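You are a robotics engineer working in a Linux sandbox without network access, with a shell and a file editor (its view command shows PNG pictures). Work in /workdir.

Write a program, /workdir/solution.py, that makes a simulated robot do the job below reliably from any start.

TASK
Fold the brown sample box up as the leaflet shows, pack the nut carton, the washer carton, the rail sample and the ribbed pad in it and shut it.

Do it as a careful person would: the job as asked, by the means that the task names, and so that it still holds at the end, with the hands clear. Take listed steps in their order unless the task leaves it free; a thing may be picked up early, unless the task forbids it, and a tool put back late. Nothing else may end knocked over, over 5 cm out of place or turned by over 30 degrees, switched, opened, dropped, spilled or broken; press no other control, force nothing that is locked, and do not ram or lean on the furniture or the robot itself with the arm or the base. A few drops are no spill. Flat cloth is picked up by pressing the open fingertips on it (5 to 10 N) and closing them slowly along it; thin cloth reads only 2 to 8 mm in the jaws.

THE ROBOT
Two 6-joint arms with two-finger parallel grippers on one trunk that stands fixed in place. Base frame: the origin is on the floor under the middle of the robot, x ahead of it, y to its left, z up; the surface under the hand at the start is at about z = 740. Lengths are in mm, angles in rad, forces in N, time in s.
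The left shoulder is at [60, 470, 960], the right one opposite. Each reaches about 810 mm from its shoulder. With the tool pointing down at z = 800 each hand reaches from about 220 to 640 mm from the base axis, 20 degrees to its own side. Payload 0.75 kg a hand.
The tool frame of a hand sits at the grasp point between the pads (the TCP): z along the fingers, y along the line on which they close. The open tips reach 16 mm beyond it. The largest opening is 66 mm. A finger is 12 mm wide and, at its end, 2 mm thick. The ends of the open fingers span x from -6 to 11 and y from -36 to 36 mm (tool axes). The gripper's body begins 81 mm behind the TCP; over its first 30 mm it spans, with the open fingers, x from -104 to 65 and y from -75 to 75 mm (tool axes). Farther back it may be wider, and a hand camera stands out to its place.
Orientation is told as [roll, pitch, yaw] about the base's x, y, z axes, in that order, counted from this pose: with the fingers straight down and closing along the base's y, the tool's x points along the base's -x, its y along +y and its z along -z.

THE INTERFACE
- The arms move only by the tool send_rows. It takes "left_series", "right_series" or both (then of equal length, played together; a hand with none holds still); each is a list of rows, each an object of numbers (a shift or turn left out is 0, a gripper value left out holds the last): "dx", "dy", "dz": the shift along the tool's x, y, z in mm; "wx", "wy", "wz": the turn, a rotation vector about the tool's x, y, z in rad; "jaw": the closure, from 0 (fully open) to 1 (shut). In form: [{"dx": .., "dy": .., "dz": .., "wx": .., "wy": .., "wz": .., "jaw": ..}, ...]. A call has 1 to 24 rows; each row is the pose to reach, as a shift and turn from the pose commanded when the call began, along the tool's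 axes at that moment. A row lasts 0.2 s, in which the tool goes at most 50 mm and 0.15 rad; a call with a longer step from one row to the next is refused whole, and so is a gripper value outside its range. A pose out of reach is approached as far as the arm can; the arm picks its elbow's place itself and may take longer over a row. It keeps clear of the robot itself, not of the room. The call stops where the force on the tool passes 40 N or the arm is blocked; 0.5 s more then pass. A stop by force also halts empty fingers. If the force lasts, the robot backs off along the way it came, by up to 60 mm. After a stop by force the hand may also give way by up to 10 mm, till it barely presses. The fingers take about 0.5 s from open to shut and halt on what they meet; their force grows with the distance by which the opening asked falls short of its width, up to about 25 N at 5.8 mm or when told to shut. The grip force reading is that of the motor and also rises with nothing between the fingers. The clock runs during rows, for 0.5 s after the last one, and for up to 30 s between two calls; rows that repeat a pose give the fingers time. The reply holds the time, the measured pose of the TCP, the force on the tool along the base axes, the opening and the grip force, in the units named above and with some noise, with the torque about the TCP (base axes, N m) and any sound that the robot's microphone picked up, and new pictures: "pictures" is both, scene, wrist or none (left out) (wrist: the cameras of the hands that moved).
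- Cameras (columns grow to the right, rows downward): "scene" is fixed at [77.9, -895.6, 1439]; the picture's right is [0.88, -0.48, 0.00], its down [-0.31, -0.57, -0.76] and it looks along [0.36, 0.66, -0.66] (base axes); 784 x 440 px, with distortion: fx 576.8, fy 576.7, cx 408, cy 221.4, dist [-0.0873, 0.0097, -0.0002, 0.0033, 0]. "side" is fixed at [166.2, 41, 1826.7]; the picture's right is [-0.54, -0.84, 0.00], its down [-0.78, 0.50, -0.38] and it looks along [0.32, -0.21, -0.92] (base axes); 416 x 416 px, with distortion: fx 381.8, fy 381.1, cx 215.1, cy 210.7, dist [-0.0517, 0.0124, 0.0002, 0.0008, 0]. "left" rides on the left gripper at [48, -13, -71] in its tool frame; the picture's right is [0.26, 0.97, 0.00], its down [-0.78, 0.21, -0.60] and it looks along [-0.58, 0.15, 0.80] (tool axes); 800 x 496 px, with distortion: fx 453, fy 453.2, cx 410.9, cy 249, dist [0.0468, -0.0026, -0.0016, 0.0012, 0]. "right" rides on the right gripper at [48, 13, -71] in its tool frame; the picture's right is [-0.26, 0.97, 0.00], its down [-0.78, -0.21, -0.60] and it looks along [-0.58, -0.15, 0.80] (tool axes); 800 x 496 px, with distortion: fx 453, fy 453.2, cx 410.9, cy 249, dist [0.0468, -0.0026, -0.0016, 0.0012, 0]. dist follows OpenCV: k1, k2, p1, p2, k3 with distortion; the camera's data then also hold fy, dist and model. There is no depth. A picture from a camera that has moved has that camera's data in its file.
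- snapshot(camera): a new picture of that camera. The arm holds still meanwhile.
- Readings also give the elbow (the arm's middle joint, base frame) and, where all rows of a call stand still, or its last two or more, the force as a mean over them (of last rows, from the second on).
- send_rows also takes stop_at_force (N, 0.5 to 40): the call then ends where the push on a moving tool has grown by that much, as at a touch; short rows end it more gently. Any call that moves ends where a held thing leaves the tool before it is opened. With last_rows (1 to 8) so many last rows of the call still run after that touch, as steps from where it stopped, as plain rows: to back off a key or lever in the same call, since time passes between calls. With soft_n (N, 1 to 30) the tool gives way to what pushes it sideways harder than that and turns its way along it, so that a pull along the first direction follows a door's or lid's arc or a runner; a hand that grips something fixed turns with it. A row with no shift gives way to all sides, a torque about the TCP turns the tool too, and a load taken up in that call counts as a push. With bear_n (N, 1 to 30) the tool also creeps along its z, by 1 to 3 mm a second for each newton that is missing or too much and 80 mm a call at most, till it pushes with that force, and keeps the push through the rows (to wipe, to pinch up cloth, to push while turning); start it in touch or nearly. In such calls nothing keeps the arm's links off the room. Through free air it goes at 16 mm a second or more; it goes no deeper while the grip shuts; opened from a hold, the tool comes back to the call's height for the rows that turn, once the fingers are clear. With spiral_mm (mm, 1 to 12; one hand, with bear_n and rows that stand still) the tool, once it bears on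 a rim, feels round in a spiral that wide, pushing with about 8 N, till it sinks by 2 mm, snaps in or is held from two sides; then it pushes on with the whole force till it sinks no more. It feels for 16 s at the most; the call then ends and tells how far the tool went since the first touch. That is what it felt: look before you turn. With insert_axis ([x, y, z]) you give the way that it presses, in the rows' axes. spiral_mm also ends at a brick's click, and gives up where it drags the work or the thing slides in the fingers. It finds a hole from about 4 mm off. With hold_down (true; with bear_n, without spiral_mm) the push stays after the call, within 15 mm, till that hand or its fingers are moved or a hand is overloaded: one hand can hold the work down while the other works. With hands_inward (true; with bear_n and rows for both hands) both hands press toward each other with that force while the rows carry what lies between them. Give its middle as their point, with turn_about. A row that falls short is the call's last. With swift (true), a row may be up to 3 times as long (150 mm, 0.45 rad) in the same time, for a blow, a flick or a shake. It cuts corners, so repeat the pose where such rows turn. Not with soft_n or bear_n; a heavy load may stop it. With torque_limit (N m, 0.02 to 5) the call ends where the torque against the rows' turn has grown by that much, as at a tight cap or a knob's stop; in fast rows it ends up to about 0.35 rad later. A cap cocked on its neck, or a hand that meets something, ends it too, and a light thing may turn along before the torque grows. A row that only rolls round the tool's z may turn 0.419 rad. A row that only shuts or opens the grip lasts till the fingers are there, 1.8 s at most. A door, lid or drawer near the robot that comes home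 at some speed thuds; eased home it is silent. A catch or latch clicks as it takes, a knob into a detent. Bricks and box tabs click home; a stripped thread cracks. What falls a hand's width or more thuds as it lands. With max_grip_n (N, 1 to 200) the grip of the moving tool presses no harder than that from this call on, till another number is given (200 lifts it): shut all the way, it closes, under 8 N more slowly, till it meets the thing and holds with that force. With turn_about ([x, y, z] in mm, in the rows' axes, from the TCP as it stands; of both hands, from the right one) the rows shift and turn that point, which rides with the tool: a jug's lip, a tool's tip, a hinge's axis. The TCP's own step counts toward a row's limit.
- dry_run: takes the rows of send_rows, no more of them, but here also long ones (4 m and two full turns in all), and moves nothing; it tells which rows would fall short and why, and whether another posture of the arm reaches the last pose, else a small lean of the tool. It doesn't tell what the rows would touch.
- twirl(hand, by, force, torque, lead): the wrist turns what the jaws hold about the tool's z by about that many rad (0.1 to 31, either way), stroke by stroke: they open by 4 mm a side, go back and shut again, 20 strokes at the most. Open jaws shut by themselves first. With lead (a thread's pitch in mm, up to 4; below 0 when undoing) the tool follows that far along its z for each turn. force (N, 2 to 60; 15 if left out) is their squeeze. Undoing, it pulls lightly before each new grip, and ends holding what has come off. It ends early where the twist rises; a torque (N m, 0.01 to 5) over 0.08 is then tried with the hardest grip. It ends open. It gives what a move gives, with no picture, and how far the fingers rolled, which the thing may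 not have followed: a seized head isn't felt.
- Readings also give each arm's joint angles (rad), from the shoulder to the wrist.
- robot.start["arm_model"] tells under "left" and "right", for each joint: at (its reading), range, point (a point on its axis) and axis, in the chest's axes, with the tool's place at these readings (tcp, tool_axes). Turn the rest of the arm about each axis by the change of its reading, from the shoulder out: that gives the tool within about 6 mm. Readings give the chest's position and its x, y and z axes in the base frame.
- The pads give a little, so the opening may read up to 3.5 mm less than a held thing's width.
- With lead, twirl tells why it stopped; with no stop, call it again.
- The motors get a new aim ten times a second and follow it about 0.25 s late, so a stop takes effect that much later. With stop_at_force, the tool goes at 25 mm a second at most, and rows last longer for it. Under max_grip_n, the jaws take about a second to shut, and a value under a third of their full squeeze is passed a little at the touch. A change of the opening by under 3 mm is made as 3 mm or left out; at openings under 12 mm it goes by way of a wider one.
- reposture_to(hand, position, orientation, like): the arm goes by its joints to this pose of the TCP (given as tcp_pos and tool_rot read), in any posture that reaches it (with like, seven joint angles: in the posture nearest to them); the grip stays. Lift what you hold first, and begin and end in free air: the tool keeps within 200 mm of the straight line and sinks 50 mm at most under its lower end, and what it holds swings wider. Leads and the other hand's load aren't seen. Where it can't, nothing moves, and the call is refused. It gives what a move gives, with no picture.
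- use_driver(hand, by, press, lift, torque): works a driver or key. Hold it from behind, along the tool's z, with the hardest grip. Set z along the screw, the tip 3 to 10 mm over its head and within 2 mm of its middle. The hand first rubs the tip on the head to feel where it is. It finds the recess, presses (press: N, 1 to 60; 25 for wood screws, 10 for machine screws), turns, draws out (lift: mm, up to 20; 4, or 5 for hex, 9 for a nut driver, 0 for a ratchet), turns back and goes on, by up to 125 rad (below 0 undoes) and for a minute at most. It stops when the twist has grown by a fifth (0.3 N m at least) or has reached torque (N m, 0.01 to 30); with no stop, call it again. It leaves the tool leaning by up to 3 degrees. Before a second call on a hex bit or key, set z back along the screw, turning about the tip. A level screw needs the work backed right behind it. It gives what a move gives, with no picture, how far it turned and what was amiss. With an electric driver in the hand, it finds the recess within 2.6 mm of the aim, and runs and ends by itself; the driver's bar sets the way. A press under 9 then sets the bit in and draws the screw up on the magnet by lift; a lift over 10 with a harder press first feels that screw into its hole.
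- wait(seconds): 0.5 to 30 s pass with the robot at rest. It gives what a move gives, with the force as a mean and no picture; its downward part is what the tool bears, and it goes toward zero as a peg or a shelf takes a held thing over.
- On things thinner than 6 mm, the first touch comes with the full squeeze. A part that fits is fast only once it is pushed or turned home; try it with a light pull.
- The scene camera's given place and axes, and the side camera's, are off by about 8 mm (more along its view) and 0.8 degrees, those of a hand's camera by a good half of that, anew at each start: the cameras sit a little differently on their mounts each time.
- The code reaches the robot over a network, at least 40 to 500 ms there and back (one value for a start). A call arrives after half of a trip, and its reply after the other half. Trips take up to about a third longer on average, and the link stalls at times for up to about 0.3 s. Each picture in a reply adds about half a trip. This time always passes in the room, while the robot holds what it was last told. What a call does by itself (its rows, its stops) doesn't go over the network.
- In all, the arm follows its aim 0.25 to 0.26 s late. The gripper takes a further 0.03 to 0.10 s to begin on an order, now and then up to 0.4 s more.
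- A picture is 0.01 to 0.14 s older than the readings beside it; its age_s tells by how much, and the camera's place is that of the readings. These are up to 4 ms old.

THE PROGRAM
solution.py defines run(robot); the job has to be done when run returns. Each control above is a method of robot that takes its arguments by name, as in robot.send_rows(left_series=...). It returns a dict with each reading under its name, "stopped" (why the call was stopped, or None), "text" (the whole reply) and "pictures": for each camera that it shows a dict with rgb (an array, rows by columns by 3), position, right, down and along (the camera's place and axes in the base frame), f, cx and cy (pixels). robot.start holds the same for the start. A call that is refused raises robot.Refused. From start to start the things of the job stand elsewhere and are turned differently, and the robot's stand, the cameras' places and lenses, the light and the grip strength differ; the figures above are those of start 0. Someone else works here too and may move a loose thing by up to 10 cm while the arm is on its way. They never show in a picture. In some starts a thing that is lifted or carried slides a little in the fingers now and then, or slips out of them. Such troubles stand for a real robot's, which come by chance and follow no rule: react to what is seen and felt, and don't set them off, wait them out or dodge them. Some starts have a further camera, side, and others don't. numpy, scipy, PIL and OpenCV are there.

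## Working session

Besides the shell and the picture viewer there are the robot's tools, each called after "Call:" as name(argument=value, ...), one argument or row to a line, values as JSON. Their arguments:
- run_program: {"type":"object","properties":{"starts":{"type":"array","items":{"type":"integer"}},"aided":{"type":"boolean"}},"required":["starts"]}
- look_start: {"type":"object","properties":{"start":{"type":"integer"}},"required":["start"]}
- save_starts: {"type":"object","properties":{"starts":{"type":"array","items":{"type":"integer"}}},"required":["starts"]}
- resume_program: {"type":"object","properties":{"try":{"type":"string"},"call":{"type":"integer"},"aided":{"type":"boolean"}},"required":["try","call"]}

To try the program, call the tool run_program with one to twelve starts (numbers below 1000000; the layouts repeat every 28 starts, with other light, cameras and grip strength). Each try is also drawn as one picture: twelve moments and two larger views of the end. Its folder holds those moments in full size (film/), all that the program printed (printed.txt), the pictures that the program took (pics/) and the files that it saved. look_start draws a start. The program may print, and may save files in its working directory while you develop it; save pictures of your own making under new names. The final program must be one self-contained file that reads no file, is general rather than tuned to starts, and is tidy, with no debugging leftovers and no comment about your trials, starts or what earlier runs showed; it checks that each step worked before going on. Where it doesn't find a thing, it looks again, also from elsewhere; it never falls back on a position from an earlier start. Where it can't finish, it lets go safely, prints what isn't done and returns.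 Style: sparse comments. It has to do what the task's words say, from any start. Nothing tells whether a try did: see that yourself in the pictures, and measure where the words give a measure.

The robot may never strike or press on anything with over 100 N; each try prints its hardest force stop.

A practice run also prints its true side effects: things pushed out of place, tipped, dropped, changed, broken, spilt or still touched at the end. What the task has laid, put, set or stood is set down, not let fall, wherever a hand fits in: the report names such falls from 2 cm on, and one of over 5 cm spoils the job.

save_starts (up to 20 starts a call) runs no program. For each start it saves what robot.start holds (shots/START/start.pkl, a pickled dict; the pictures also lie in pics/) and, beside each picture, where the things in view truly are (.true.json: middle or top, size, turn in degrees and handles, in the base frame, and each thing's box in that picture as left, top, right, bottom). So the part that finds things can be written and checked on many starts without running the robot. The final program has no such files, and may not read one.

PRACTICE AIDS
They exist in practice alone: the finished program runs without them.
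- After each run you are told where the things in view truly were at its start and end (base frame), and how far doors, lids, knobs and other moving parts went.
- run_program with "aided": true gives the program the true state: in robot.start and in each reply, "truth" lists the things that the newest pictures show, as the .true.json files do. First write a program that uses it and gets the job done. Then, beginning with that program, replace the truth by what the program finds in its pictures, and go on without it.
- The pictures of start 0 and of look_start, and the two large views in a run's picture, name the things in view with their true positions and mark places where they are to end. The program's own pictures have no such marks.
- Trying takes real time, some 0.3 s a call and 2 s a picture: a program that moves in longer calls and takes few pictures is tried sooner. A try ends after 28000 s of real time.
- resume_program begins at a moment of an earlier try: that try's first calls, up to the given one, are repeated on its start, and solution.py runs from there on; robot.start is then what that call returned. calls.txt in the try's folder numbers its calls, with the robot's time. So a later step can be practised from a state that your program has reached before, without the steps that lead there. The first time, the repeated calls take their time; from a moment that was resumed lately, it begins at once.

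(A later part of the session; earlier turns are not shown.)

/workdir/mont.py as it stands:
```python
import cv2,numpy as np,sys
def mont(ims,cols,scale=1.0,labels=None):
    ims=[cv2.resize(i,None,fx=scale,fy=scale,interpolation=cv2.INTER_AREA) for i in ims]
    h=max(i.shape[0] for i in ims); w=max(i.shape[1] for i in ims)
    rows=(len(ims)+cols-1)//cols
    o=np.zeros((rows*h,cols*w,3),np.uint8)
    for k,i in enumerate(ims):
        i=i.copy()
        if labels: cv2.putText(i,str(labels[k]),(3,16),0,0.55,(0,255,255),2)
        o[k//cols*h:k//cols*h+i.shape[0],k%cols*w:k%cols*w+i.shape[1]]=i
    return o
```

View /workdir/v/m.png

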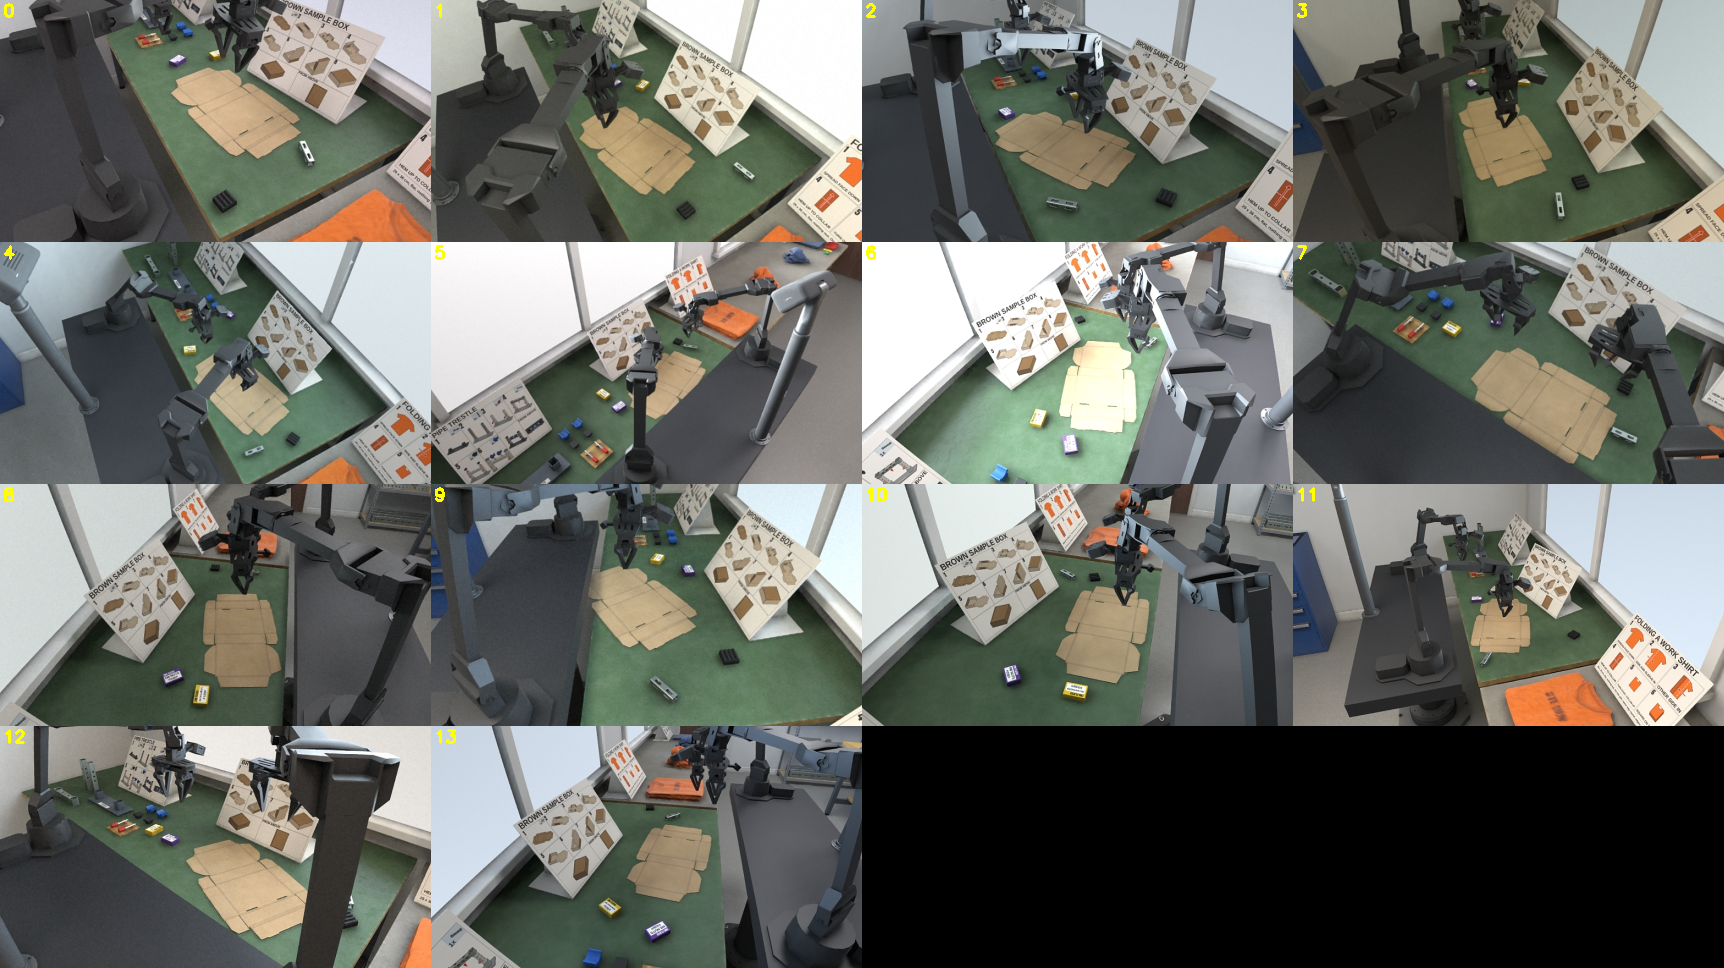

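View /workdir/v/m2.png

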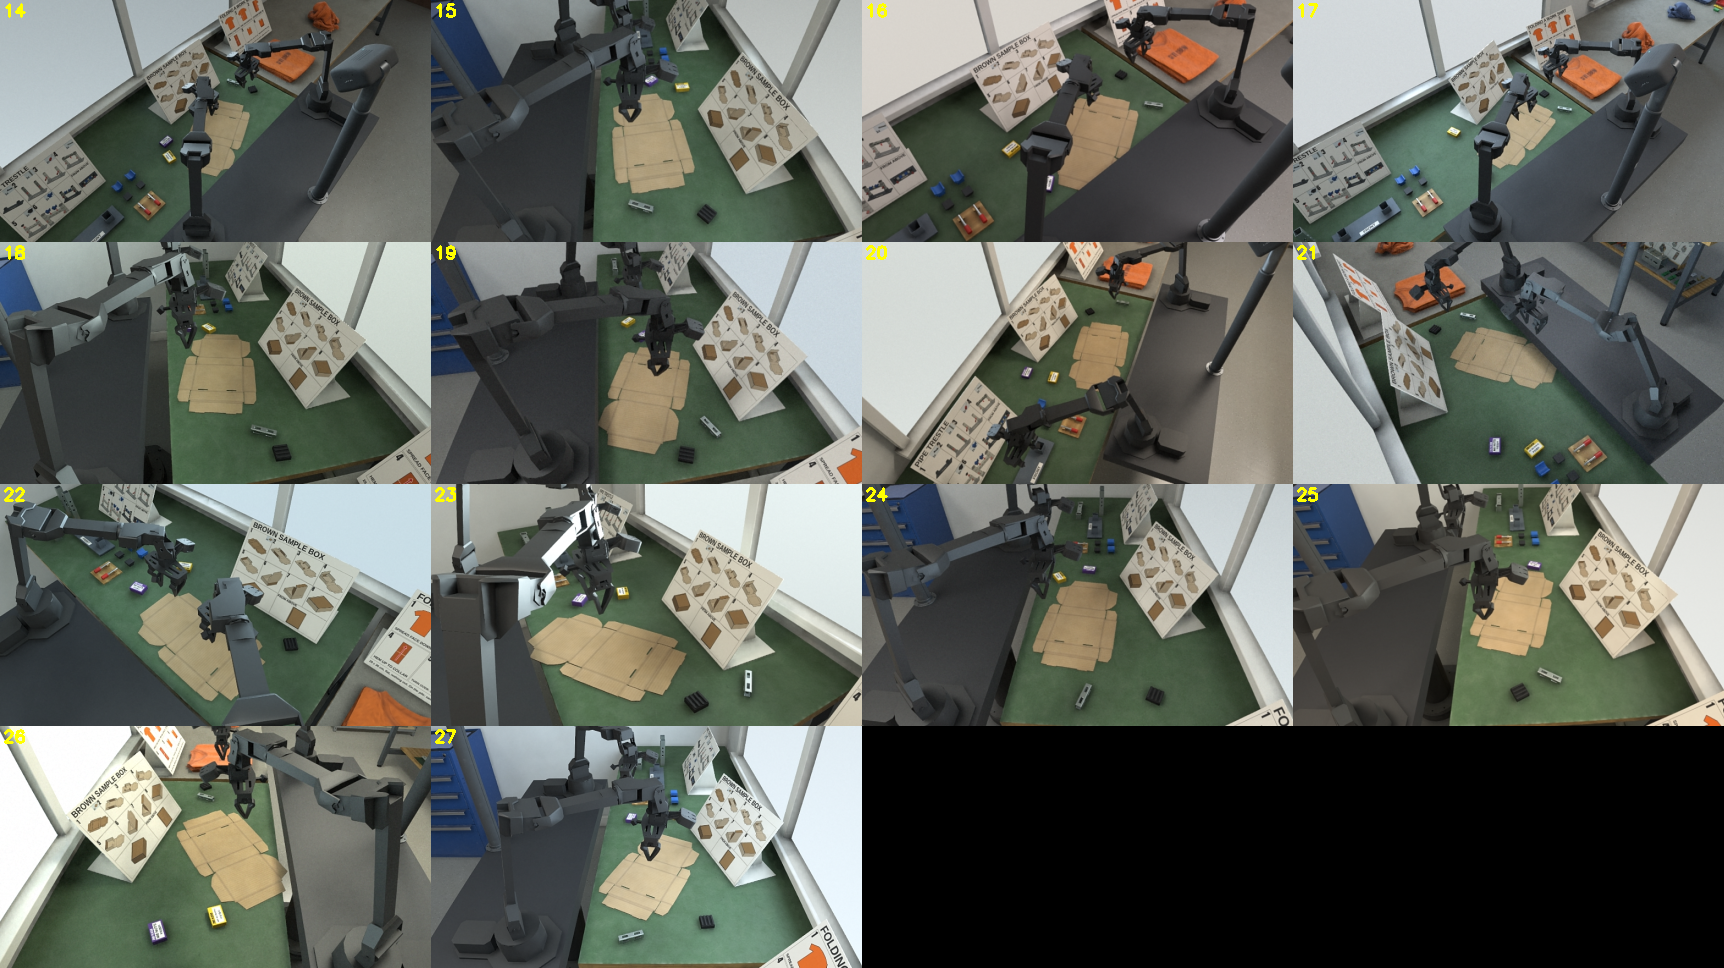

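```bash
cd /workdir; python3 -c "
import json,pickle,numpy as np
for i in range(28):
    s=pickle.load(open(f'shots/{i}/start.pkl','rb'))
    print(i,s['left_tcp_pos'],s['right_tcp_pos'],s['arm_model']['left']['point'][1],s['arm_model']['right']['point'][1],s['chest position'],[(c,p['rgb'].shape[:2],round(p['f'])) for c,p in s['pictures'].items()],s['pictures']['scene']['position'],s['pictures']['side']['position'])
"
```

```text
0 [351.1, 24.2, 998.7] [397.1, -355.1, 1061.8] [60.0, 470.0, 0.0] [60.0, -470.0, 0.0] [-0.2, 0.1, 960.0] [('scene', (440, 784), 577), ('right', (496, 800), 453), ('left', (496, 800), 453), ('side', (416, 416), 382)] [  77.9 -895.6 1439. ] [ 166.2   41.  1826.7]
1 [339.6, 93.9, 1014.0] [303.2, -181.5, 1073.0] [60.0, 470.0, 0.0] [60.0, -470.0, 0.0] [-0.1, 0.1, 960.0] [('scene', (440, 784), 475), ('right', (496, 800), 453), ('left', (496, 800), 453), ('side', (416, 416), 537)] [ 171.3 -680.1 1543.6] [  69.7 -219.4 2132.2]
2 [336.9, 104.0, 1015.2] [387.8, -260.9, 966.2] [60.0, 470.0, 0.0] [60.0, -470.0, 0.0] [0.2, 0.1, 960.1] [('scene', (440, 784), 556), ('right', (496, 800), 453), ('left', (496, 800), 453), ('side', (416, 416), 442)] [  97.1 -814.3 1361.3] [  77.1 -382.1 2095. ]
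3 [322.5, 143.9, 1063.9] [361.7, -207.7, 1006.1] [60.0, 470.0, 0.0] [60.0, -470.0, 0.0] [0.0, -0.2, 959.9] [('scene', (440, 784), 451), ('right', (496, 800), 453), ('left', (496, 800), 453), ('side', (416, 416), 397)] [ 254.4 -704.9 1447.5] [ 262.  -157.  1786.8]
4 [351.6, 17.9, 988.9] [360.5, -291.3, 1037.6] [60.0, 470.0, 0.0] [60.0, -470.0, 0.0] [0.1, -0.1, 959.9] [('scene', (440, 784), 540), ('right', (496, 800), 453), ('left', (496, 800), 453), ('side', (416, 416), 454)] [  34.8 -796.  1960.1] [  44.4  -23.2 2177. ]
5 [336.3, 104.8, 985.3] [341.3, -240.0, 985.0] [60.0, 470.0, 0.0] [60.0, -470.0, 0.0] [0.1, 0.0, 960.0] [('scene', (440, 784), 577), ('right', (496, 800), 453), ('left', (496, 800), 453), ('side', (416, 416), 384)] [-364.6  870.5 2005.5] [ 163.   164.1 1715.1]
6 [272.6, 96.8, 1073.2] [380.8, -168.9, 972.2] [60.0, 470.0, 0.0] [60.0, -470.0, 0.0] [0.0, 0.2, 960.0] [('scene', (440, 784), 448), ('right', (496, 800), 453), ('left', (496, 800), 453), ('side', (416, 416), 504)] [ 184.1  633.1 1525.9] [ 177.5  339.9 2114.3]
7 [349.4, 42.5, 1027.2] [380.2, -256.0, 1030.7] [60.0, 470.0, 0.0] [60.0, -470.0, 0.0] [-0.1, 0.0, 960.0] [('scene', (440, 784), 538), ('right', (496, 800), 453), ('left', (496, 800), 453), ('side', (416, 416), 537)] [ -85.7 -282.2 1659.5] [ 105.8  113.5 2152.6]
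8 [357.4, 217.1, 1067.1] [377.9, -175.8, 991.8] [60.0, 470.0, 0.0] [60.0, -470.0, 0.0] [-0.0, 0.1, 960.0] [('scene', (440, 784), 446), ('right', (496, 800), 453), ('left', (496, 800), 453), ('side', (416, 416), 404)] [ 283.1  762.7 1452.9] [ 181.3  175.6 1788.4]
9 [332.9, 115.6, 1018.6] [329.3, -125.3, 1002.4] [60.0, 470.0, 0.0] [60.0, -470.0, 0.0] [-0.2, -0.2, 959.8] [('scene', (440, 784), 502), ('right', (496, 800), 453), ('left', (496, 800), 453), ('side', (416, 416), 398)] [ 344.9 -777.5 1348.3] [ 242.1   46.4 1777.8]
10 [348.0, 51.0, 976.8] [366.9, -197.9, 970.1] [60.0, 470.0, 0.0] [60.0, -470.0, 0.0] [-0.1, 0.1, 960.2] [('scene', (440, 784), 507), ('right', (496, 800), 453), ('left', (496, 800), 453), ('side', (416, 416), 426)] [ 284.1  680.1 1413.8] [ 2.2750e+02 -3.0000e-01  1.7763e+03]
11 [285.8, 40.9, 1056.7] [397.8, -376.5, 984.9] [60.0, 470.0, 0.0] [60.0, -470.0, 0.0] [0.0, 0.1, 960.1] [('scene', (440, 784), 577), ('right', (496, 800), 453), ('left', (496, 800), 453), ('side', (416, 416), 361)] [  143.9 -1468.4  1712.1] [ 557.    -6.8 1785.9]
12 [332.3, 119.7, 1018.0] [358.1, -215.2, 1063.6] [60.0, 470.0, 0.0] [60.0, -470.0, 0.0] [-0.1, -0.0, 959.9] [('scene', (440, 784), 549), ('right', (496, 800), 453), ('left', (496, 800), 453), ('side', (416, 416), 323)] [-185.7 -543.  1347.4] [ 104.7  182.6 1762.6]
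13 [318.9, 151.9, 1064.8] [378.3, -174.7, 968.6] [60.0, 470.0, 0.0] [60.0, -470.0, 0.0] [0.1, -0.1, 960.2] [('scene', (440, 784), 449), ('right', (496, 800), 453), ('left', (496, 800), 453), ('side', (416, 416), 407)] [ 370.   847.2 1359.9] [ 197.2 -238.9 1770.3]
14 [339.2, 96.4, 1041.4] [355.8, -217.9, 1005.7] [60.0, 470.0, 0.0] [60.0, -470.0, 0.0] [0.3, 0.0, 959.9] [('scene', (440, 784), 577), ('right', (496, 800), 453), ('left', (496, 800), 453), ('side', (416, 416), 349)] [-294.8  733.6 2103.9] [ 530.3  -94.7 1757.8]
15 [337.8, 101.7, 1016.8] [354.9, -220.0, 1057.8] [60.0, 470.0, 0.0] [60.0, -470.0, 0.0] [-0.1, 0.2, 960.0] [('scene', (440, 784), 455), ('right', (496, 800), 453), ('left', (496, 800), 453), ('side', (416, 416), 352)] [ 364.9 -698.3 1514.1] [ 233.9  -85.9 1768.1]
16 [345.5, 68.9, 1005.5] [416.8, -314.8, 970.8] [60.0, 470.0, 0.0] [60.0, -470.0, 0.0] [0.2, 0.2, 960.0] [('scene', (440, 784), 577), ('right', (496, 800), 453), ('left', (496, 800), 453), ('side', (416, 416), 414)] [-197.9  525.7 1811.8] [ 235.6 -290.  1733.4]
17 [276.0, 85.1, 1060.2] [382.2, -241.1, 1017.0] [60.0, 470.0, 0.0] [60.0, -470.0, 0.0] [-0.1, 0.0, 960.0] [('scene', (440, 784), 577), ('right', (496, 800), 453), ('left', (496, 800), 453), ('side', (416, 416), 402)] [-430.   725.  2057.1] [ 198.1 -188.7 1747.6]
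18 [308.5, 172.6, 1059.3] [326.8, -132.3, 1042.6] [60.0, 470.0, 0.0] [60.0, -470.0, 0.0] [-0.0, -0.1, 960.0] [('scene', (440, 784), 470), ('right', (496, 800), 453), ('left', (496, 800), 453), ('side', (416, 416), 331)] [ 326.2 -717.1 1431.1] [ 265.    29.  1810.7]
19 [344.7, 74.1, 995.5] [374.4, -289.9, 983.3] [60.0, 470.0, 0.0] [60.0, -470.0, 0.0] [-0.2, 0.1, 960.0] [('scene', (440, 784), 444), ('right', (496, 800), 453), ('left', (496, 800), 453), ('side', (416, 416), 444)] [ 279.5 -776.4 1459.8] [  22.2 -230.3 2095.9]
20 [418.5, 764.4, 986.4] [375.8, -180.9, 1012.3] [60.0, 470.0, 0.0] [60.0, -470.0, 0.0] [-0.0, 0.2, 960.0] [('scene', (440, 784), 531), ('right', (496, 800), 453), ('left', (496, 800), 453), ('side', (416, 416), 508)] [  84.8 1030.5 1965.1] [ 158.9  439.9 1900.4]
21 [287.8, 15.7, 1044.6] [488.0, -349.8, 981.0] [60.0, 470.0, 0.0] [60.0, -470.0, 0.0] [-0.0, -0.0, 960.1] [('scene', (440, 784), 577), ('right', (496, 800), 453), ('left', (496, 800), 453), ('side', (416, 416), 355)] [ 811.5  696.8 1853.9] [ 217.    38.  1840.3]
22 [391.2, 143.1, 944.7] [323.8, -139.7, 994.9] [60.0, 470.0, 0.0] [60.0, -470.0, 0.0] [-0.0, 0.0, 959.9] [('scene', (440, 784), 495), ('right', (496, 800), 453), ('left', (496, 800), 453), ('side', (416, 416), 371)] [  52.5 -375.2 1610.2] [ 583.7  -17.9 1768.1]
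23 [427.2, 246.9, 1004.2] [340.7, -89.6, 1016.7] [60.0, 470.0, 0.0] [60.0, -470.0, 0.0] [-0.1, 0.0, 959.8] [('scene', (440, 784), 577), ('right', (496, 800), 453), ('left', (496, 800), 453), ('side', (416, 416), 537)] [ 157.9 -683.2 1386.9] [  -8.3   39.7 2103.1]
24 [277.8, 80.1, 1060.9] [322.7, -141.5, 1017.9] [60.0, 470.0, 0.0] [60.0, -470.0, 0.0] [-0.0, -0.1, 959.9] [('scene', (440, 784), 480), ('right', (496, 800), 453), ('left', (496, 800), 453), ('side', (416, 416), 385)] [ 468.2 -741.3 1479.1] [ 1.6920e+02 -1.4000e+00  1.8201e+03]
25 [270.8, 101.3, 1066.9] [373.5, -185.0, 995.0] [60.0, 470.0, 0.0] [60.0, -470.0, 0.0] [0.1, 0.1, 959.9] [('scene', (440, 784), 460), ('right', (496, 800), 453), ('left', (496, 800), 453), ('side', (416, 416), 300)] [ 439.5 -680.1 1502.2] [ 340.  -124.3 1791.5]
26 [341.1, 90.0, 1001.5] [420.9, -246.6, 1006.4] [60.0, 470.0, 0.0] [60.0, -470.0, 0.0] [0.2, 0.0, 960.1] [('scene', (440, 784), 480), ('right', (496, 800), 453), ('left', (496, 800), 453), ('side', (416, 416), 384)] [ 363.3  706.6 1456.7] [ 186.2  120.8 1783.5]
27 [337.4, 104.0, 1049.1] [429.4, -281.3, 1035.9] [60.0, 470.0, 0.0] [60.0, -470.0, 0.0] [-0.1, -0.0, 960.1] [('scene', (440, 784), 577), ('right', (496, 800), 453), ('left', (496, 800), 453), ('side', (416, 416), 505)] [  433.  -1018.   1611.3] [  33.7  -84.4 2086.7]
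```

```bash
cd /workdir; cat > geo0.py <<'E'
import json,numpy as np,collections
def truth(i):
    t={}
    for c in ['scene','side','left','right']:
        try:
            for x in json.load(open(f'shots/{i}/pics/000_{c}.true.json'))['things']: t[x['name']]=x
        except FileNotFoundError: pass
    return t
if __name__=='__main__':
  acc=collections.defaultdict(list)
  for i in range(28):
    t=truth(i); b=t['brown sample box']; c=np.array(b['centre'][:2])
    a=np.radians(b['yaw'])
    if 'brown sample box lid' in t and 'brown sample box inner wall' in t:
        d=np.array(t['brown sample box lid']['centre'][:2])-np.array(t['brown sample box inner wall']['centre'][:2]); a=np.arctan2(d[1],d[0])-np.pi/2
    R=np.array([[np.cos(a),np.sin(a)],[-np.sin(a),np.cos(a)]])
    for n,x in t.items():
        if n.startswith('brown') and 'pivot' in x:
            acc[n].append(np.r_[R@(x['centre'][:2]-c),R@(x['pivot'][:2]-c),x['pivot'][2],R@(x['handles'][0][:2]-c) if 'handles' in x else [0,0],R@x['axis'][:2],x['now']])
  np.set_printoptions(precision=1,suppress=True,linewidth=200)
  for n,v in acc.items(): print(n[17:].ljust(18),len(v),np.mean(v,0),np.std(v,0).max().round(1))
E
python3 geo0.py
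cat > solution.py <<'E'
import numpy as np
from scipy.spatial.transform import Rotation as Rot
R0=np.diag([-1.,1,-1])
def pose(r,h): return np.array(r[h+'_tcp_pos'],float), Rot.from_euler('xyz',r[h+'_tool_rot']).as_matrix()@R0
def run(robot):
    r=robot.start
    print([k for k in r], r.get('truth'))
    C={h:list(pose(r,h)) for h in ('left','right')}
    def go(h,p,rpy,pic='none',jaw=0):
        p=np.array(p,float); R=Rot.from_euler('xyz',rpy).as_matrix()@R0
        p0,Rc=C[h]; d=Rc.T@(p-p0); w=Rot.from_matrix(Rc.T@R).as_rotvec()
        n=int(max(np.linalg.norm(d)/25,np.linalg.norm(w)/0.1,1))+1
        rows=[dict(zip(['dx','dy','dz','wx','wy','wz','jaw'],[*map(float,d*k/n),*map(float,w*k/n),jaw])) for k in range(1,n+1)]
        r=robot.send_rows(**{h+'_series':rows},pictures=pic)
        C[h]=[p,R]
        print('>>',h,p,rpy); print(r['text'])
        return r
    go('right',[560,-170,930],[0,-0.5,0.25],'wrist')
    go('right',[610,-150,880],[0,-0.7,0.25],'wrist')
    go('right',[520,-250,950],[0,0.5,0.25],'wrist')
    go('right',[500,-300,860],[0,0.3,0.25],'wrist')
    go('left',[440,30,950],[0,0.3,-0.25],'wrist')
    print(robot.dry_run(left_series=[dict(dx=-200,dy=-200,dz=100)])['text'])
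    print(robot.wait(seconds=1)['text'])
E
```

```text
left lid wing      22 [-110.6  199.2  -92.3  196.3  741.  -124.4  210.    -0.     1.     0. ] 0.7
lid flap           18 [ -0.3 287.2  -0.3 267.6 741.   -0.2 299.7   1.    0.    0. ] 1.0
lid                24 [ -0.1 196.1  -0.1 124.5 741.    0.    0.    1.    0.    0. ] 0.6
left back ear      19 [-120.5  100.  -121.3   73.   741.  -111.   120.5    1.     0.     0. ] 0.6
left front ear     24 [-120.3 -102.7 -121.1  -73.3  741.  -110.7 -125.3   -1.    -0.     0. ] 0.6
back wall          24 [ -0.2 100.7  -0.1  76.6 741.    0.    0.    1.    0.    0. ] 0.5
left side          20 [-120.6   -0.2  -96.3   -0.2  741.     0.     0.    -0.     1.     0. ] 0.5
wall top           26 [   0.1 -128.1    0.1 -124.6  741.     0.     0.    -1.    -0.     0. ] 0.6
front wall         28 [   0.1 -100.8    0.   -76.6  741.     0.     0.    -1.    -0.     0. ] 0.5
inner wall         23 [  -0.  -155.     0.  -131.5  741.     0.1 -170.7   -1.    -0.     0. ] 0.6
right lid wing     16 [110.  199.3  91.8 196.3 741.  123.9 210.4   0.   -1.    0. ] 0.8
right back ear     8 [120.2 100.3 121.1  73.2 741.  116.  120.6   1.    0.    0. ] 0.8
right front ear    14 [ 120.4 -102.4  121.2  -73.4  741.   116.1 -125.1   -1.    -0.     0. ] 0.6
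right side         9 [120.6   0.1  96.3   0.  741.    0.    0.    0.   -1.    0. ] 0.5
```

Call:
run_program(
  starts=[0],
  aided=true,
)

```text
start 0: the program ran to its end; ended at 12 s after 7 calls; force stops 0; side effects: none; picture: runs/003_start0/film.png
truly, at the start (base frame, mm): brown sample box middle [525.0, -217.0, 741.0], turned 9.0 degrees; nut carton middle [461.0, 194.0, 749.0], turned -152.0 degrees; brown sample box inside top [525.0, -215.0, 743.0], turned 9.0 degrees; washer carton middle [630.0, 160.0, 749.0], turned -177.0 degrees; rail sample middle [594.0, -459.0, 750.0], turned -110.0 degrees; ribbed pad middle [308.0, -489.0, 749.0], turned 8.0 degrees; brown sample box left lid wing middle [386.0, -36.0, 741.0], turned to 0.0 degrees (shut 90.0, open 0.0); brown sample box lid flap middle [482.0, 68.0, 741.0], turned to 0.0 degrees (shut 90.0, open 0.0); brown sample box lid middle [496.0, -23.0, 741.0], turned to 0.0 degrees (shut 90.0, open 0.0); brown sample box left back ear middle [391.0, -135.0, 741.0], turned to 0.0 degrees (shut 90.0, open 0.0); brown sample box left front ear middle [421.0, -336.0, 741.0], turned to -0.0 degrees (shut 90.0, open 0.0); brown sample box back wall middle [510.0, -117.0, 741.0], turned to -0.0 degrees (shut 90.0, open 0.0); brown sample box left side middle [406.0, -235.0, 741.0], turned to 0.0 degrees (shut 90.0, open 0.0); brown sample box wall top middle [544.0, -343.0, 741.0], turned to -0.0 degrees (shut 90.0, open 0.0); brown sample box front wall middle [540.0, -316.0, 741.0], turned to -0.0 degrees (shut 90.0, open 0.0); brown sample box inner wall middle [548.0, -370.0, 741.0], turned to 0.0 degrees (shut 90.0, open 0.0)
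truly, at the end (base frame, mm): brown sample box middle [525.0, -217.0, 741.0], turned 9.0 degrees; nut carton middle [461.0, 194.0, 749.0], turned -152.0 degrees; brown sample box inside top [525.0, -215.0, 743.0], turned 9.0 degrees; washer carton middle [630.0, 160.0, 749.0], turned -177.0 degrees; rail sample middle [594.0, -459.0, 750.0], turned -110.0 degrees; ribbed pad middle [308.0, -489.0, 749.0], turned 8.0 degrees; brown sample box front wall middle [540.0, -316.0, 741.0], turned to -0.0 degrees (shut 90.0, open 0.0); brown sample box wall top middle [544.0, -343.0, 741.0], turned to -0.0 degrees (shut 90.0, open 0.0); brown sample box inner wall middle [548.0, -370.0, 741.0], turned to 0.0 degrees (shut 90.0, open 0.0); brown sample box right front ear middle [659.0, -300.0, 741.0], turned to -0.0 degrees (shut 90.0, open 0.0); brown sample box right side middle [644.0, -199.0, 741.0], turned to 0.0 degrees (shut 90.0, open 0.0); brown sample box left front ear middle [421.0, -336.0, 741.0], turned to -0.0 degrees (shut 90.0, open 0.0); brown sample box left side middle [406.0, -235.0, 741.0], turned to 0.0 degrees (shut 90.0, open 0.0); brown sample box back wall middle [510.0, -117.0, 741.0], turned to -0.0 degrees (shut 90.0, open 0.0); brown sample box right back ear middle [629.0, -100.0, 741.0], turned to 0.0 degrees (shut 90.0, open 0.0); brown sample box left back ear middle [391.0, -135.0, 741.0], turned to 0.0 degrees (shut 90.0, open 0.0)
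truly, parts that move: brown sample box left lid wing turns from 90 (shut) to 0 (open) degrees: 0 at the start, 0 to 0 on the way, 0 at the end; brown sample box lid flap turns from 90 (shut) to 0 (open) degrees: 0 at the start, 0 to 0 on the way, 0 at the end; brown sample box lid turns from 90 (shut) to 0 (open) degrees: 0 at the start, 0 to 0 on the way, 0 at the end; brown sample box left back ear turns from 90 (shut) to 0 (open) degrees: 0 at the start, 0 to 0 on the way, 0 at the end; brown sample box left front ear turns from 90 (shut) to 0 (open) degrees: -0 at the start, -0 to -0 on the way, -0 at the end; brown sample box back wall turns from 90 (shut) to 0 (open) degrees: -0 at the start, -0 to -0 on the way, -0 at the end; brown sample box left side turns from 90 (shut) to 0 (open) degrees: 0 at the start, 0 to 0 on the way, 0 at the end; brown sample box wall top turns from 90 (shut) to 0 (open) degrees: -0 at the start, -0 to -0 on the way, -0 at the end
: [-5.9, 8.7, -2.8]
left_torque: [-0.14, -0.1, 0.01]
left_gripper_width: 66.0
left_grip_force: 0.0
left_joint angles: [0.991, 0.707, 0.0, 0.693, 0.002, 1.759, 0.986]
left_elbow: [191.1, 269.0, 1149.1]
right_tcp_pos: [545.2, -270.4, 827.4]
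right_tool_rot: [0.0, 0.038, 0.25]
right_ft_force: [15.6, 6.5, -3.7]
right_torque: [-0.04, 0.3, -0.03]
right_gripper_width: 66.0
right_grip_force: 0.0
right_joint angles: [0.387, 0.771, 0.0, 1.164, 0.005, 1.246, 0.136]
right_elbow: [292.9, -375.1, 1133.9]
right joints allow a turn about the tool's z of: [2.793, -3.142]
chest position: [-0.2, 0.1, 960.0]
chest axes: [[1.0, 0.0, 0.0], [0.0, 1.0, 0.0], [0.0, 0.0, 1.0]]
>> left [440.  30. 950.] [0, 0.3, -0.25]
time_s: 10.3
left_tcp_pos: [381.2, 28.6, 984.5]
left_tool_rot: [0.021, 0.106, -0.078]
left_ft_force: [-1.6, 3.3, 1.0]
left_torque: [-0.09, -0.14, 0.02]
left_gripper_width: 66.0
left_grip_force: 0.0
left_joint angles: [0.918, 0.981, 0.0, 0.229, 0.072, 2.018, 0.866]
left_elbow: [232.1, 246.0, 1077.1]
left hand out of reach, approached as far as the arm can: row 2 (row 2: the arm is stretched; short by 8.0 mm and 0.035 rad)
right_tcp_pos: [543.6, -271.7, 825.2]
right_tool_rot: [-0.004, 0.04, 0.249]
right_ft_force: [15.7, 6.1, -4.0]
right_torque: [-0.04, 0.29, -0.02]
right_gripper_width: 66.0
right_grip_force: 0.0
right_joint angles: [0.387, 0.77, 0.0, 1.176, 0.002, 1.237, 0.136]
right_elbow: [292.9, -375.1, 1133.9]
left joints allow a turn about the tool's z of: [3.84, -2.094]
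chest position: [-0.2, 0.1, 960.0]
chest axes: [[1.0, 0.0, 0.0], [0.0, 1.0, 0.0], [0.0, 0.0, 1.0]]
left hand would fall short: row 1 (row 1: the arm is stretched; short by 299.0 mm and 0.0 rad; no clear posture reaches the last pose from here)
time_s: 12.3
left_tcp_pos: [381.5, 27.6, 983.5]
left_tool_rot: [0.019, 0.105, -0.078]
left_ft_force: [1.0, -1.1, 0.7]
left_mean force: [0.86, -0.7, 0.29]
left_torque: [0.26, 0.09, -0.01]
left_gripper_width: 66.0
left_grip_force: 0.1
left_joint angles: [0.918, 0.99, 0.0, 0.215, 0.073, 2.021, 0.866]
left_elbow: [231.9, 245.1, 1074.9]
right_tcp_pos: [543.5, -271.7, 825.6]
right_tool_rot: [-0.004, 0.038, 0.251]
right_ft_force: [12.6, 5.5, -3.3]
right_mean force: [15.11, 6.09, -3.59]
right_torque: [-0.08, 0.24, -0.04]
right_gripper_width: 66.0
right_grip_force: 0.1
right_joint angles: [0.387, 0.768, 0.0, 1.176, 0.002, 1.237, 0.136]
right_elbow: [292.9, -375.1, 1133.9]
chest position: [-0.2, 0.1, 960.0]
chest axes: [[1.0, 0.0, 0.0], [0.0, 1.0, 0.0], [0.0, 0.0, 1.0]]
```

```bash
cd /workdir; ls -R runs/003_start0; cat runs/003_start0/calls.txt; grep -v -E "chest|elbow|grip|torque" runs/003_start0/printed.txt | cut -c1-400 | head -70; python3 -c "
from mont import *
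import glob
f=sorted(glob.glob('runs/003_start0/pics/*.png'))
print(f)
f=[x for x in f if '000_' not in x]
cv2.imwrite('v/m.png',mont([cv2.imread(x)[::-1,::-1] for x in f[:4]],2,1))"
```

```text
runs/003_start0:
calls.txt
film
film.png
pics
printed.txt
solution.py

runs/003_start0/film:
00_0s.png
01_0s.png
02_7s.png
03_7s.png
04_7s.png
05_7s.png
06_12s.png
07_12s.png
08_12s.png
09_12s.png
10_12s.png
11_12s.png

runs/003_start0/pics:
000_left.json
000_left.png
000_right.json
000_right.png
000_scene.json
000_scene.png
000_side.json
000_side.png
001_right.json
001_right.png
002_right.json
002_right.png
003_right.json
003_right.png
005_right.json
005_right.png
006_left.json
006_left.png
1 3.0 s send_rows
2 4.4 s send_rows
3 7.2 s send_rows
4 9.1 s send_rows
5 10.3 s send_rows
6 10.6 s dry_run
7 12.3 s wait
>> right [ 560. -170.  930.] [0, -0.5, 0.25]
time_s: 3.0
left_tcp_pos: [350.9, 24.4, 1001.1]
left_tool_rot: [0.014, 0.011, -0.005]
left_ft_force: [-7.8, 11.6, -5.1]
left_joint angles: [0.991, 0.705, 0.0, 0.695, 0.002, 1.759, 0.986]
right_tcp_pos: [557.9, -174.4, 930.2]
right_tool_rot: [-0.005, -0.492, 0.248]
right_ft_force: [-9.7, -6.2, 0.5]
right_joint angles: [0.592, 0.524, 0.0, 1.33, -0.223, 0.834, 0.456]
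right joints allow a turn about the tool's z of: [2.618, -3.491]
>> right [ 610. -150.  880.] [0, -0.7, 0.25]
time_s: 4.4
left_tcp_pos: [350.9, 24.4, 1001.1]
left_tool_rot: [0.014, 0.009, -0.005]
left_ft_force: [-5.9, 10.8, -3.6]
left_joint angles: [0.991, 0.705, 0.0, 0.695, 0.002, 1.759, 0.986]
right_tcp_pos: [609.1, -153.5, 878.8]
right_tool_rot: [-0.007, -0.688, 0.248]
right_ft_force: [-9.1, -5.9, 1.5]
right_joint angles: [0.592, 0.696, 0.0, 1.281, -0.435, 0.553, 0.646]
right joints allow a turn about the tool's z of: [2.443, -3.665]
>> right [ 520. -250.  950.] [0, 0.5, 0.25]
time_s: 7.2
left_tcp_pos: [351.0, 24.3, 1001.1]
left_tool_rot: [0.014, 0.009, -0.005]
left_ft_force: [-5.6, 9.8, -2.2]
left_joint angles: [0.991, 0.707, 0.0, 0.693, 0.002, 1.759, 0.986]
right_tcp_pos: [542.1, -227.2, 935.6]
right_tool_rot: [-0.002, 0.209, 0.251]
right_ft_force: [-7.6, -3.9, -0.3]
right_joint angles: [0.452, 1.047, 0.0, 0.279, 0.045, 2.021, 0.215]
right hand out of reach, approached as far as the arm can: row 10 (row 10: the arm is stretched; short by 10.0 mm and 0.087 rad)
right joints allow a turn about the tool's z of: [2.793, -3.142]
>> right [ 500. -300.  860.] [0, 0.3, 0.25]
time_s: 9.1
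left_tcp_pos: [351.0, 24.3, 1001.1]
left_tool_rot: [0.014, 0.009, -0.005]
left_ft_force: [-5.9, 8.7, -2.8]
left_joint angles: [0.991, 0.707, 0.0, 0.693, 0.002, 1.759, 0.986]
right_tcp_pos: [545.2, -270.4, 827.4]
right_tool_rot: [0.0, 0.038, 0.25]
right_ft_force: [15.6, 6.5, -3.7]
right_joint angles: [0.387, 0.771, 0.0, 1.164, 0.005, 1.246, 0.136]
right joints allow a turn about the tool's z of: [2.793, -3.142]
>> left [440.  30. 950.] [0, 0.3, -0.25]
time_s: 10.3
left_tcp_pos: [381.2, 28.6, 984.5]
left_tool_rot: [0.021, 0.106, -0.078]
left_ft_force: [-1.6, 3.3, 1.0]
left_joint angles: [0.918, 0.981, 0.0, 0.229, 0.072, 2.018, 0.866]
left hand out of reach, approached as far as the arm can: row 2 (row 2: the arm is stretched; short by 8.0 mm and 0.035 rad)
right_tcp_pos: [543.6, -271.7, 825.2]
right_tool_rot: [-0.004, 0.04, 0.249]
right_ft_force: [15.7, 6.1, -4.0]
right_joint angles: [0.387, 0.77, 0.0, 1.176, 0.002, 1.237, 0.136]
left joints allow a turn about the tool's z of: [3.84, -2.094]
left hand would fall short: row 1 (row 1: the arm is stretched; short by 299.0 mm and 0.0 rad; no clear posture reaches the last pose from here)
time_s: 12.3
left_tcp_pos: [381.5, 27.6, 983.5]
left_tool_rot: [0.019, 0.105, -0.078]
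left_ft_force: [1.0, -1.1, 0.7]
left_mean force: [0.86, -0.7, 0.29]
left_joint angles: [0.918, 0.99, 0.0, 0.215, 0.073, 2.021, 0.866]
right_tcp_pos: [543.5, -271.7, 825.6]
right_tool_rot: [-0.004, 0.038, 0.251]
right_ft_force: [12.6, 5.5, -3.3]
right_mean force: [15.11, 6.09, -3.59]
right_joint angles: [0.387, 0.768, 0.0, 1.176, 0.002, 1.237, 0.136]
['runs/003_start0/pics/000_left.png', 'runs/003_start0/pics/000_right.png', 'runs/003_start0/pics/000_scene.png', 'runs/003_start0/pics/000_side.png', 'runs/003_start0/pics/001_right.png', 'runs/003_start0/pics/002_right.png', 'runs/003_start0/pics/003_right.png', 'runs/003_start0/pics/005_right.png', 'runs/003_start0/pics/006_left.png']
```

View /workdir/v/m.png

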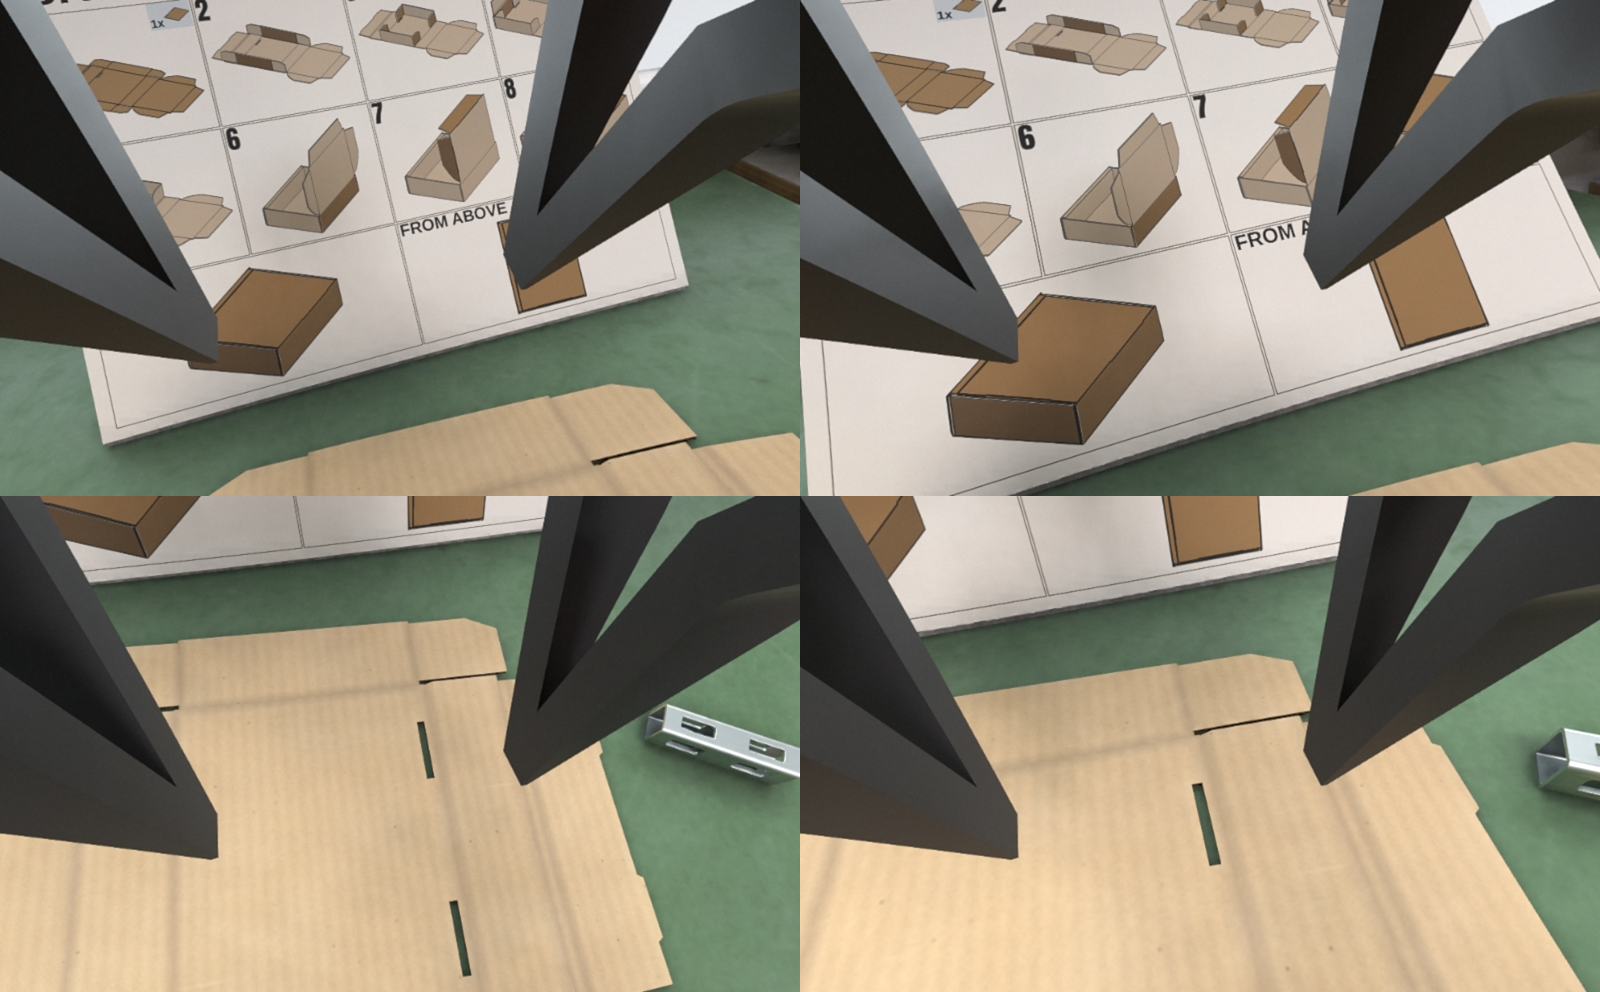

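```bash
cd /workdir; cat > util.py <<'E'
import json,numpy as np,cv2,pickle
from mont import mont
def loadpic(path):
    c=json.load(open(path[:-4]+'.json')); c={k:(np.array(v,float) if isinstance(v,list) else v) for k,v in c.items()}
    c['rgb']=cv2.imread(path)[:,:,::-1].copy(); return c
def proj(c,P):
    P=np.asarray(P,float); d=P-c['position']
    x=d@c['right'];y=d@c['down'];z=d@c['along']; x=x/z;y=y/z
    k1,k2,p1,p2,k3=c['dist']; r2=x*x+y*y; g=1+k1*r2+k2*r2*r2
    return np.stack([c['cx']+c['f']*(x*g+2*p1*x*y+p2*(r2+2*x*x)),c['cy']+c['fy']*(y*g+p1*(r2+2*y*y)+2*p2*x*y)],-1)
def rect(c,ctr,yaw,ur,vr,s,z=743):
    u,v=np.meshgrid(np.arange(ur[0],ur[1],1/s),np.arange(vr[1],vr[0],-1/s))
    P=np.stack([ctr[0]+u*np.cos(yaw)-v*np.sin(yaw),ctr[1]+u*np.sin(yaw)+v*np.cos(yaw),z+0*u],-1)
    q=proj(c,P).astype(np.float32)
    return cv2.remap(c['rgb'][:,:,::-1].copy(),q[...,0],q[...,1],cv2.INTER_CUBIC)
E
python3 -c "
from util import *
from geo0 import truth
ims=[]
for i,cam in [(0,'scene'),(8,'scene'),(23,'scene'),(8,'left'),(13,'left')]:
    t=truth(i);b=t['brown sample box']
    im=rect(loadpic(f'shots/{i}/pics/000_{cam}.png'),b['centre'],np.radians(b['yaw']),(-180,180),(-210,340),1.3)
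    ims.append(im)
cv2.imwrite('v/m.png',mont(ims[:4],4,1))
"
```

```text
(no output)
```

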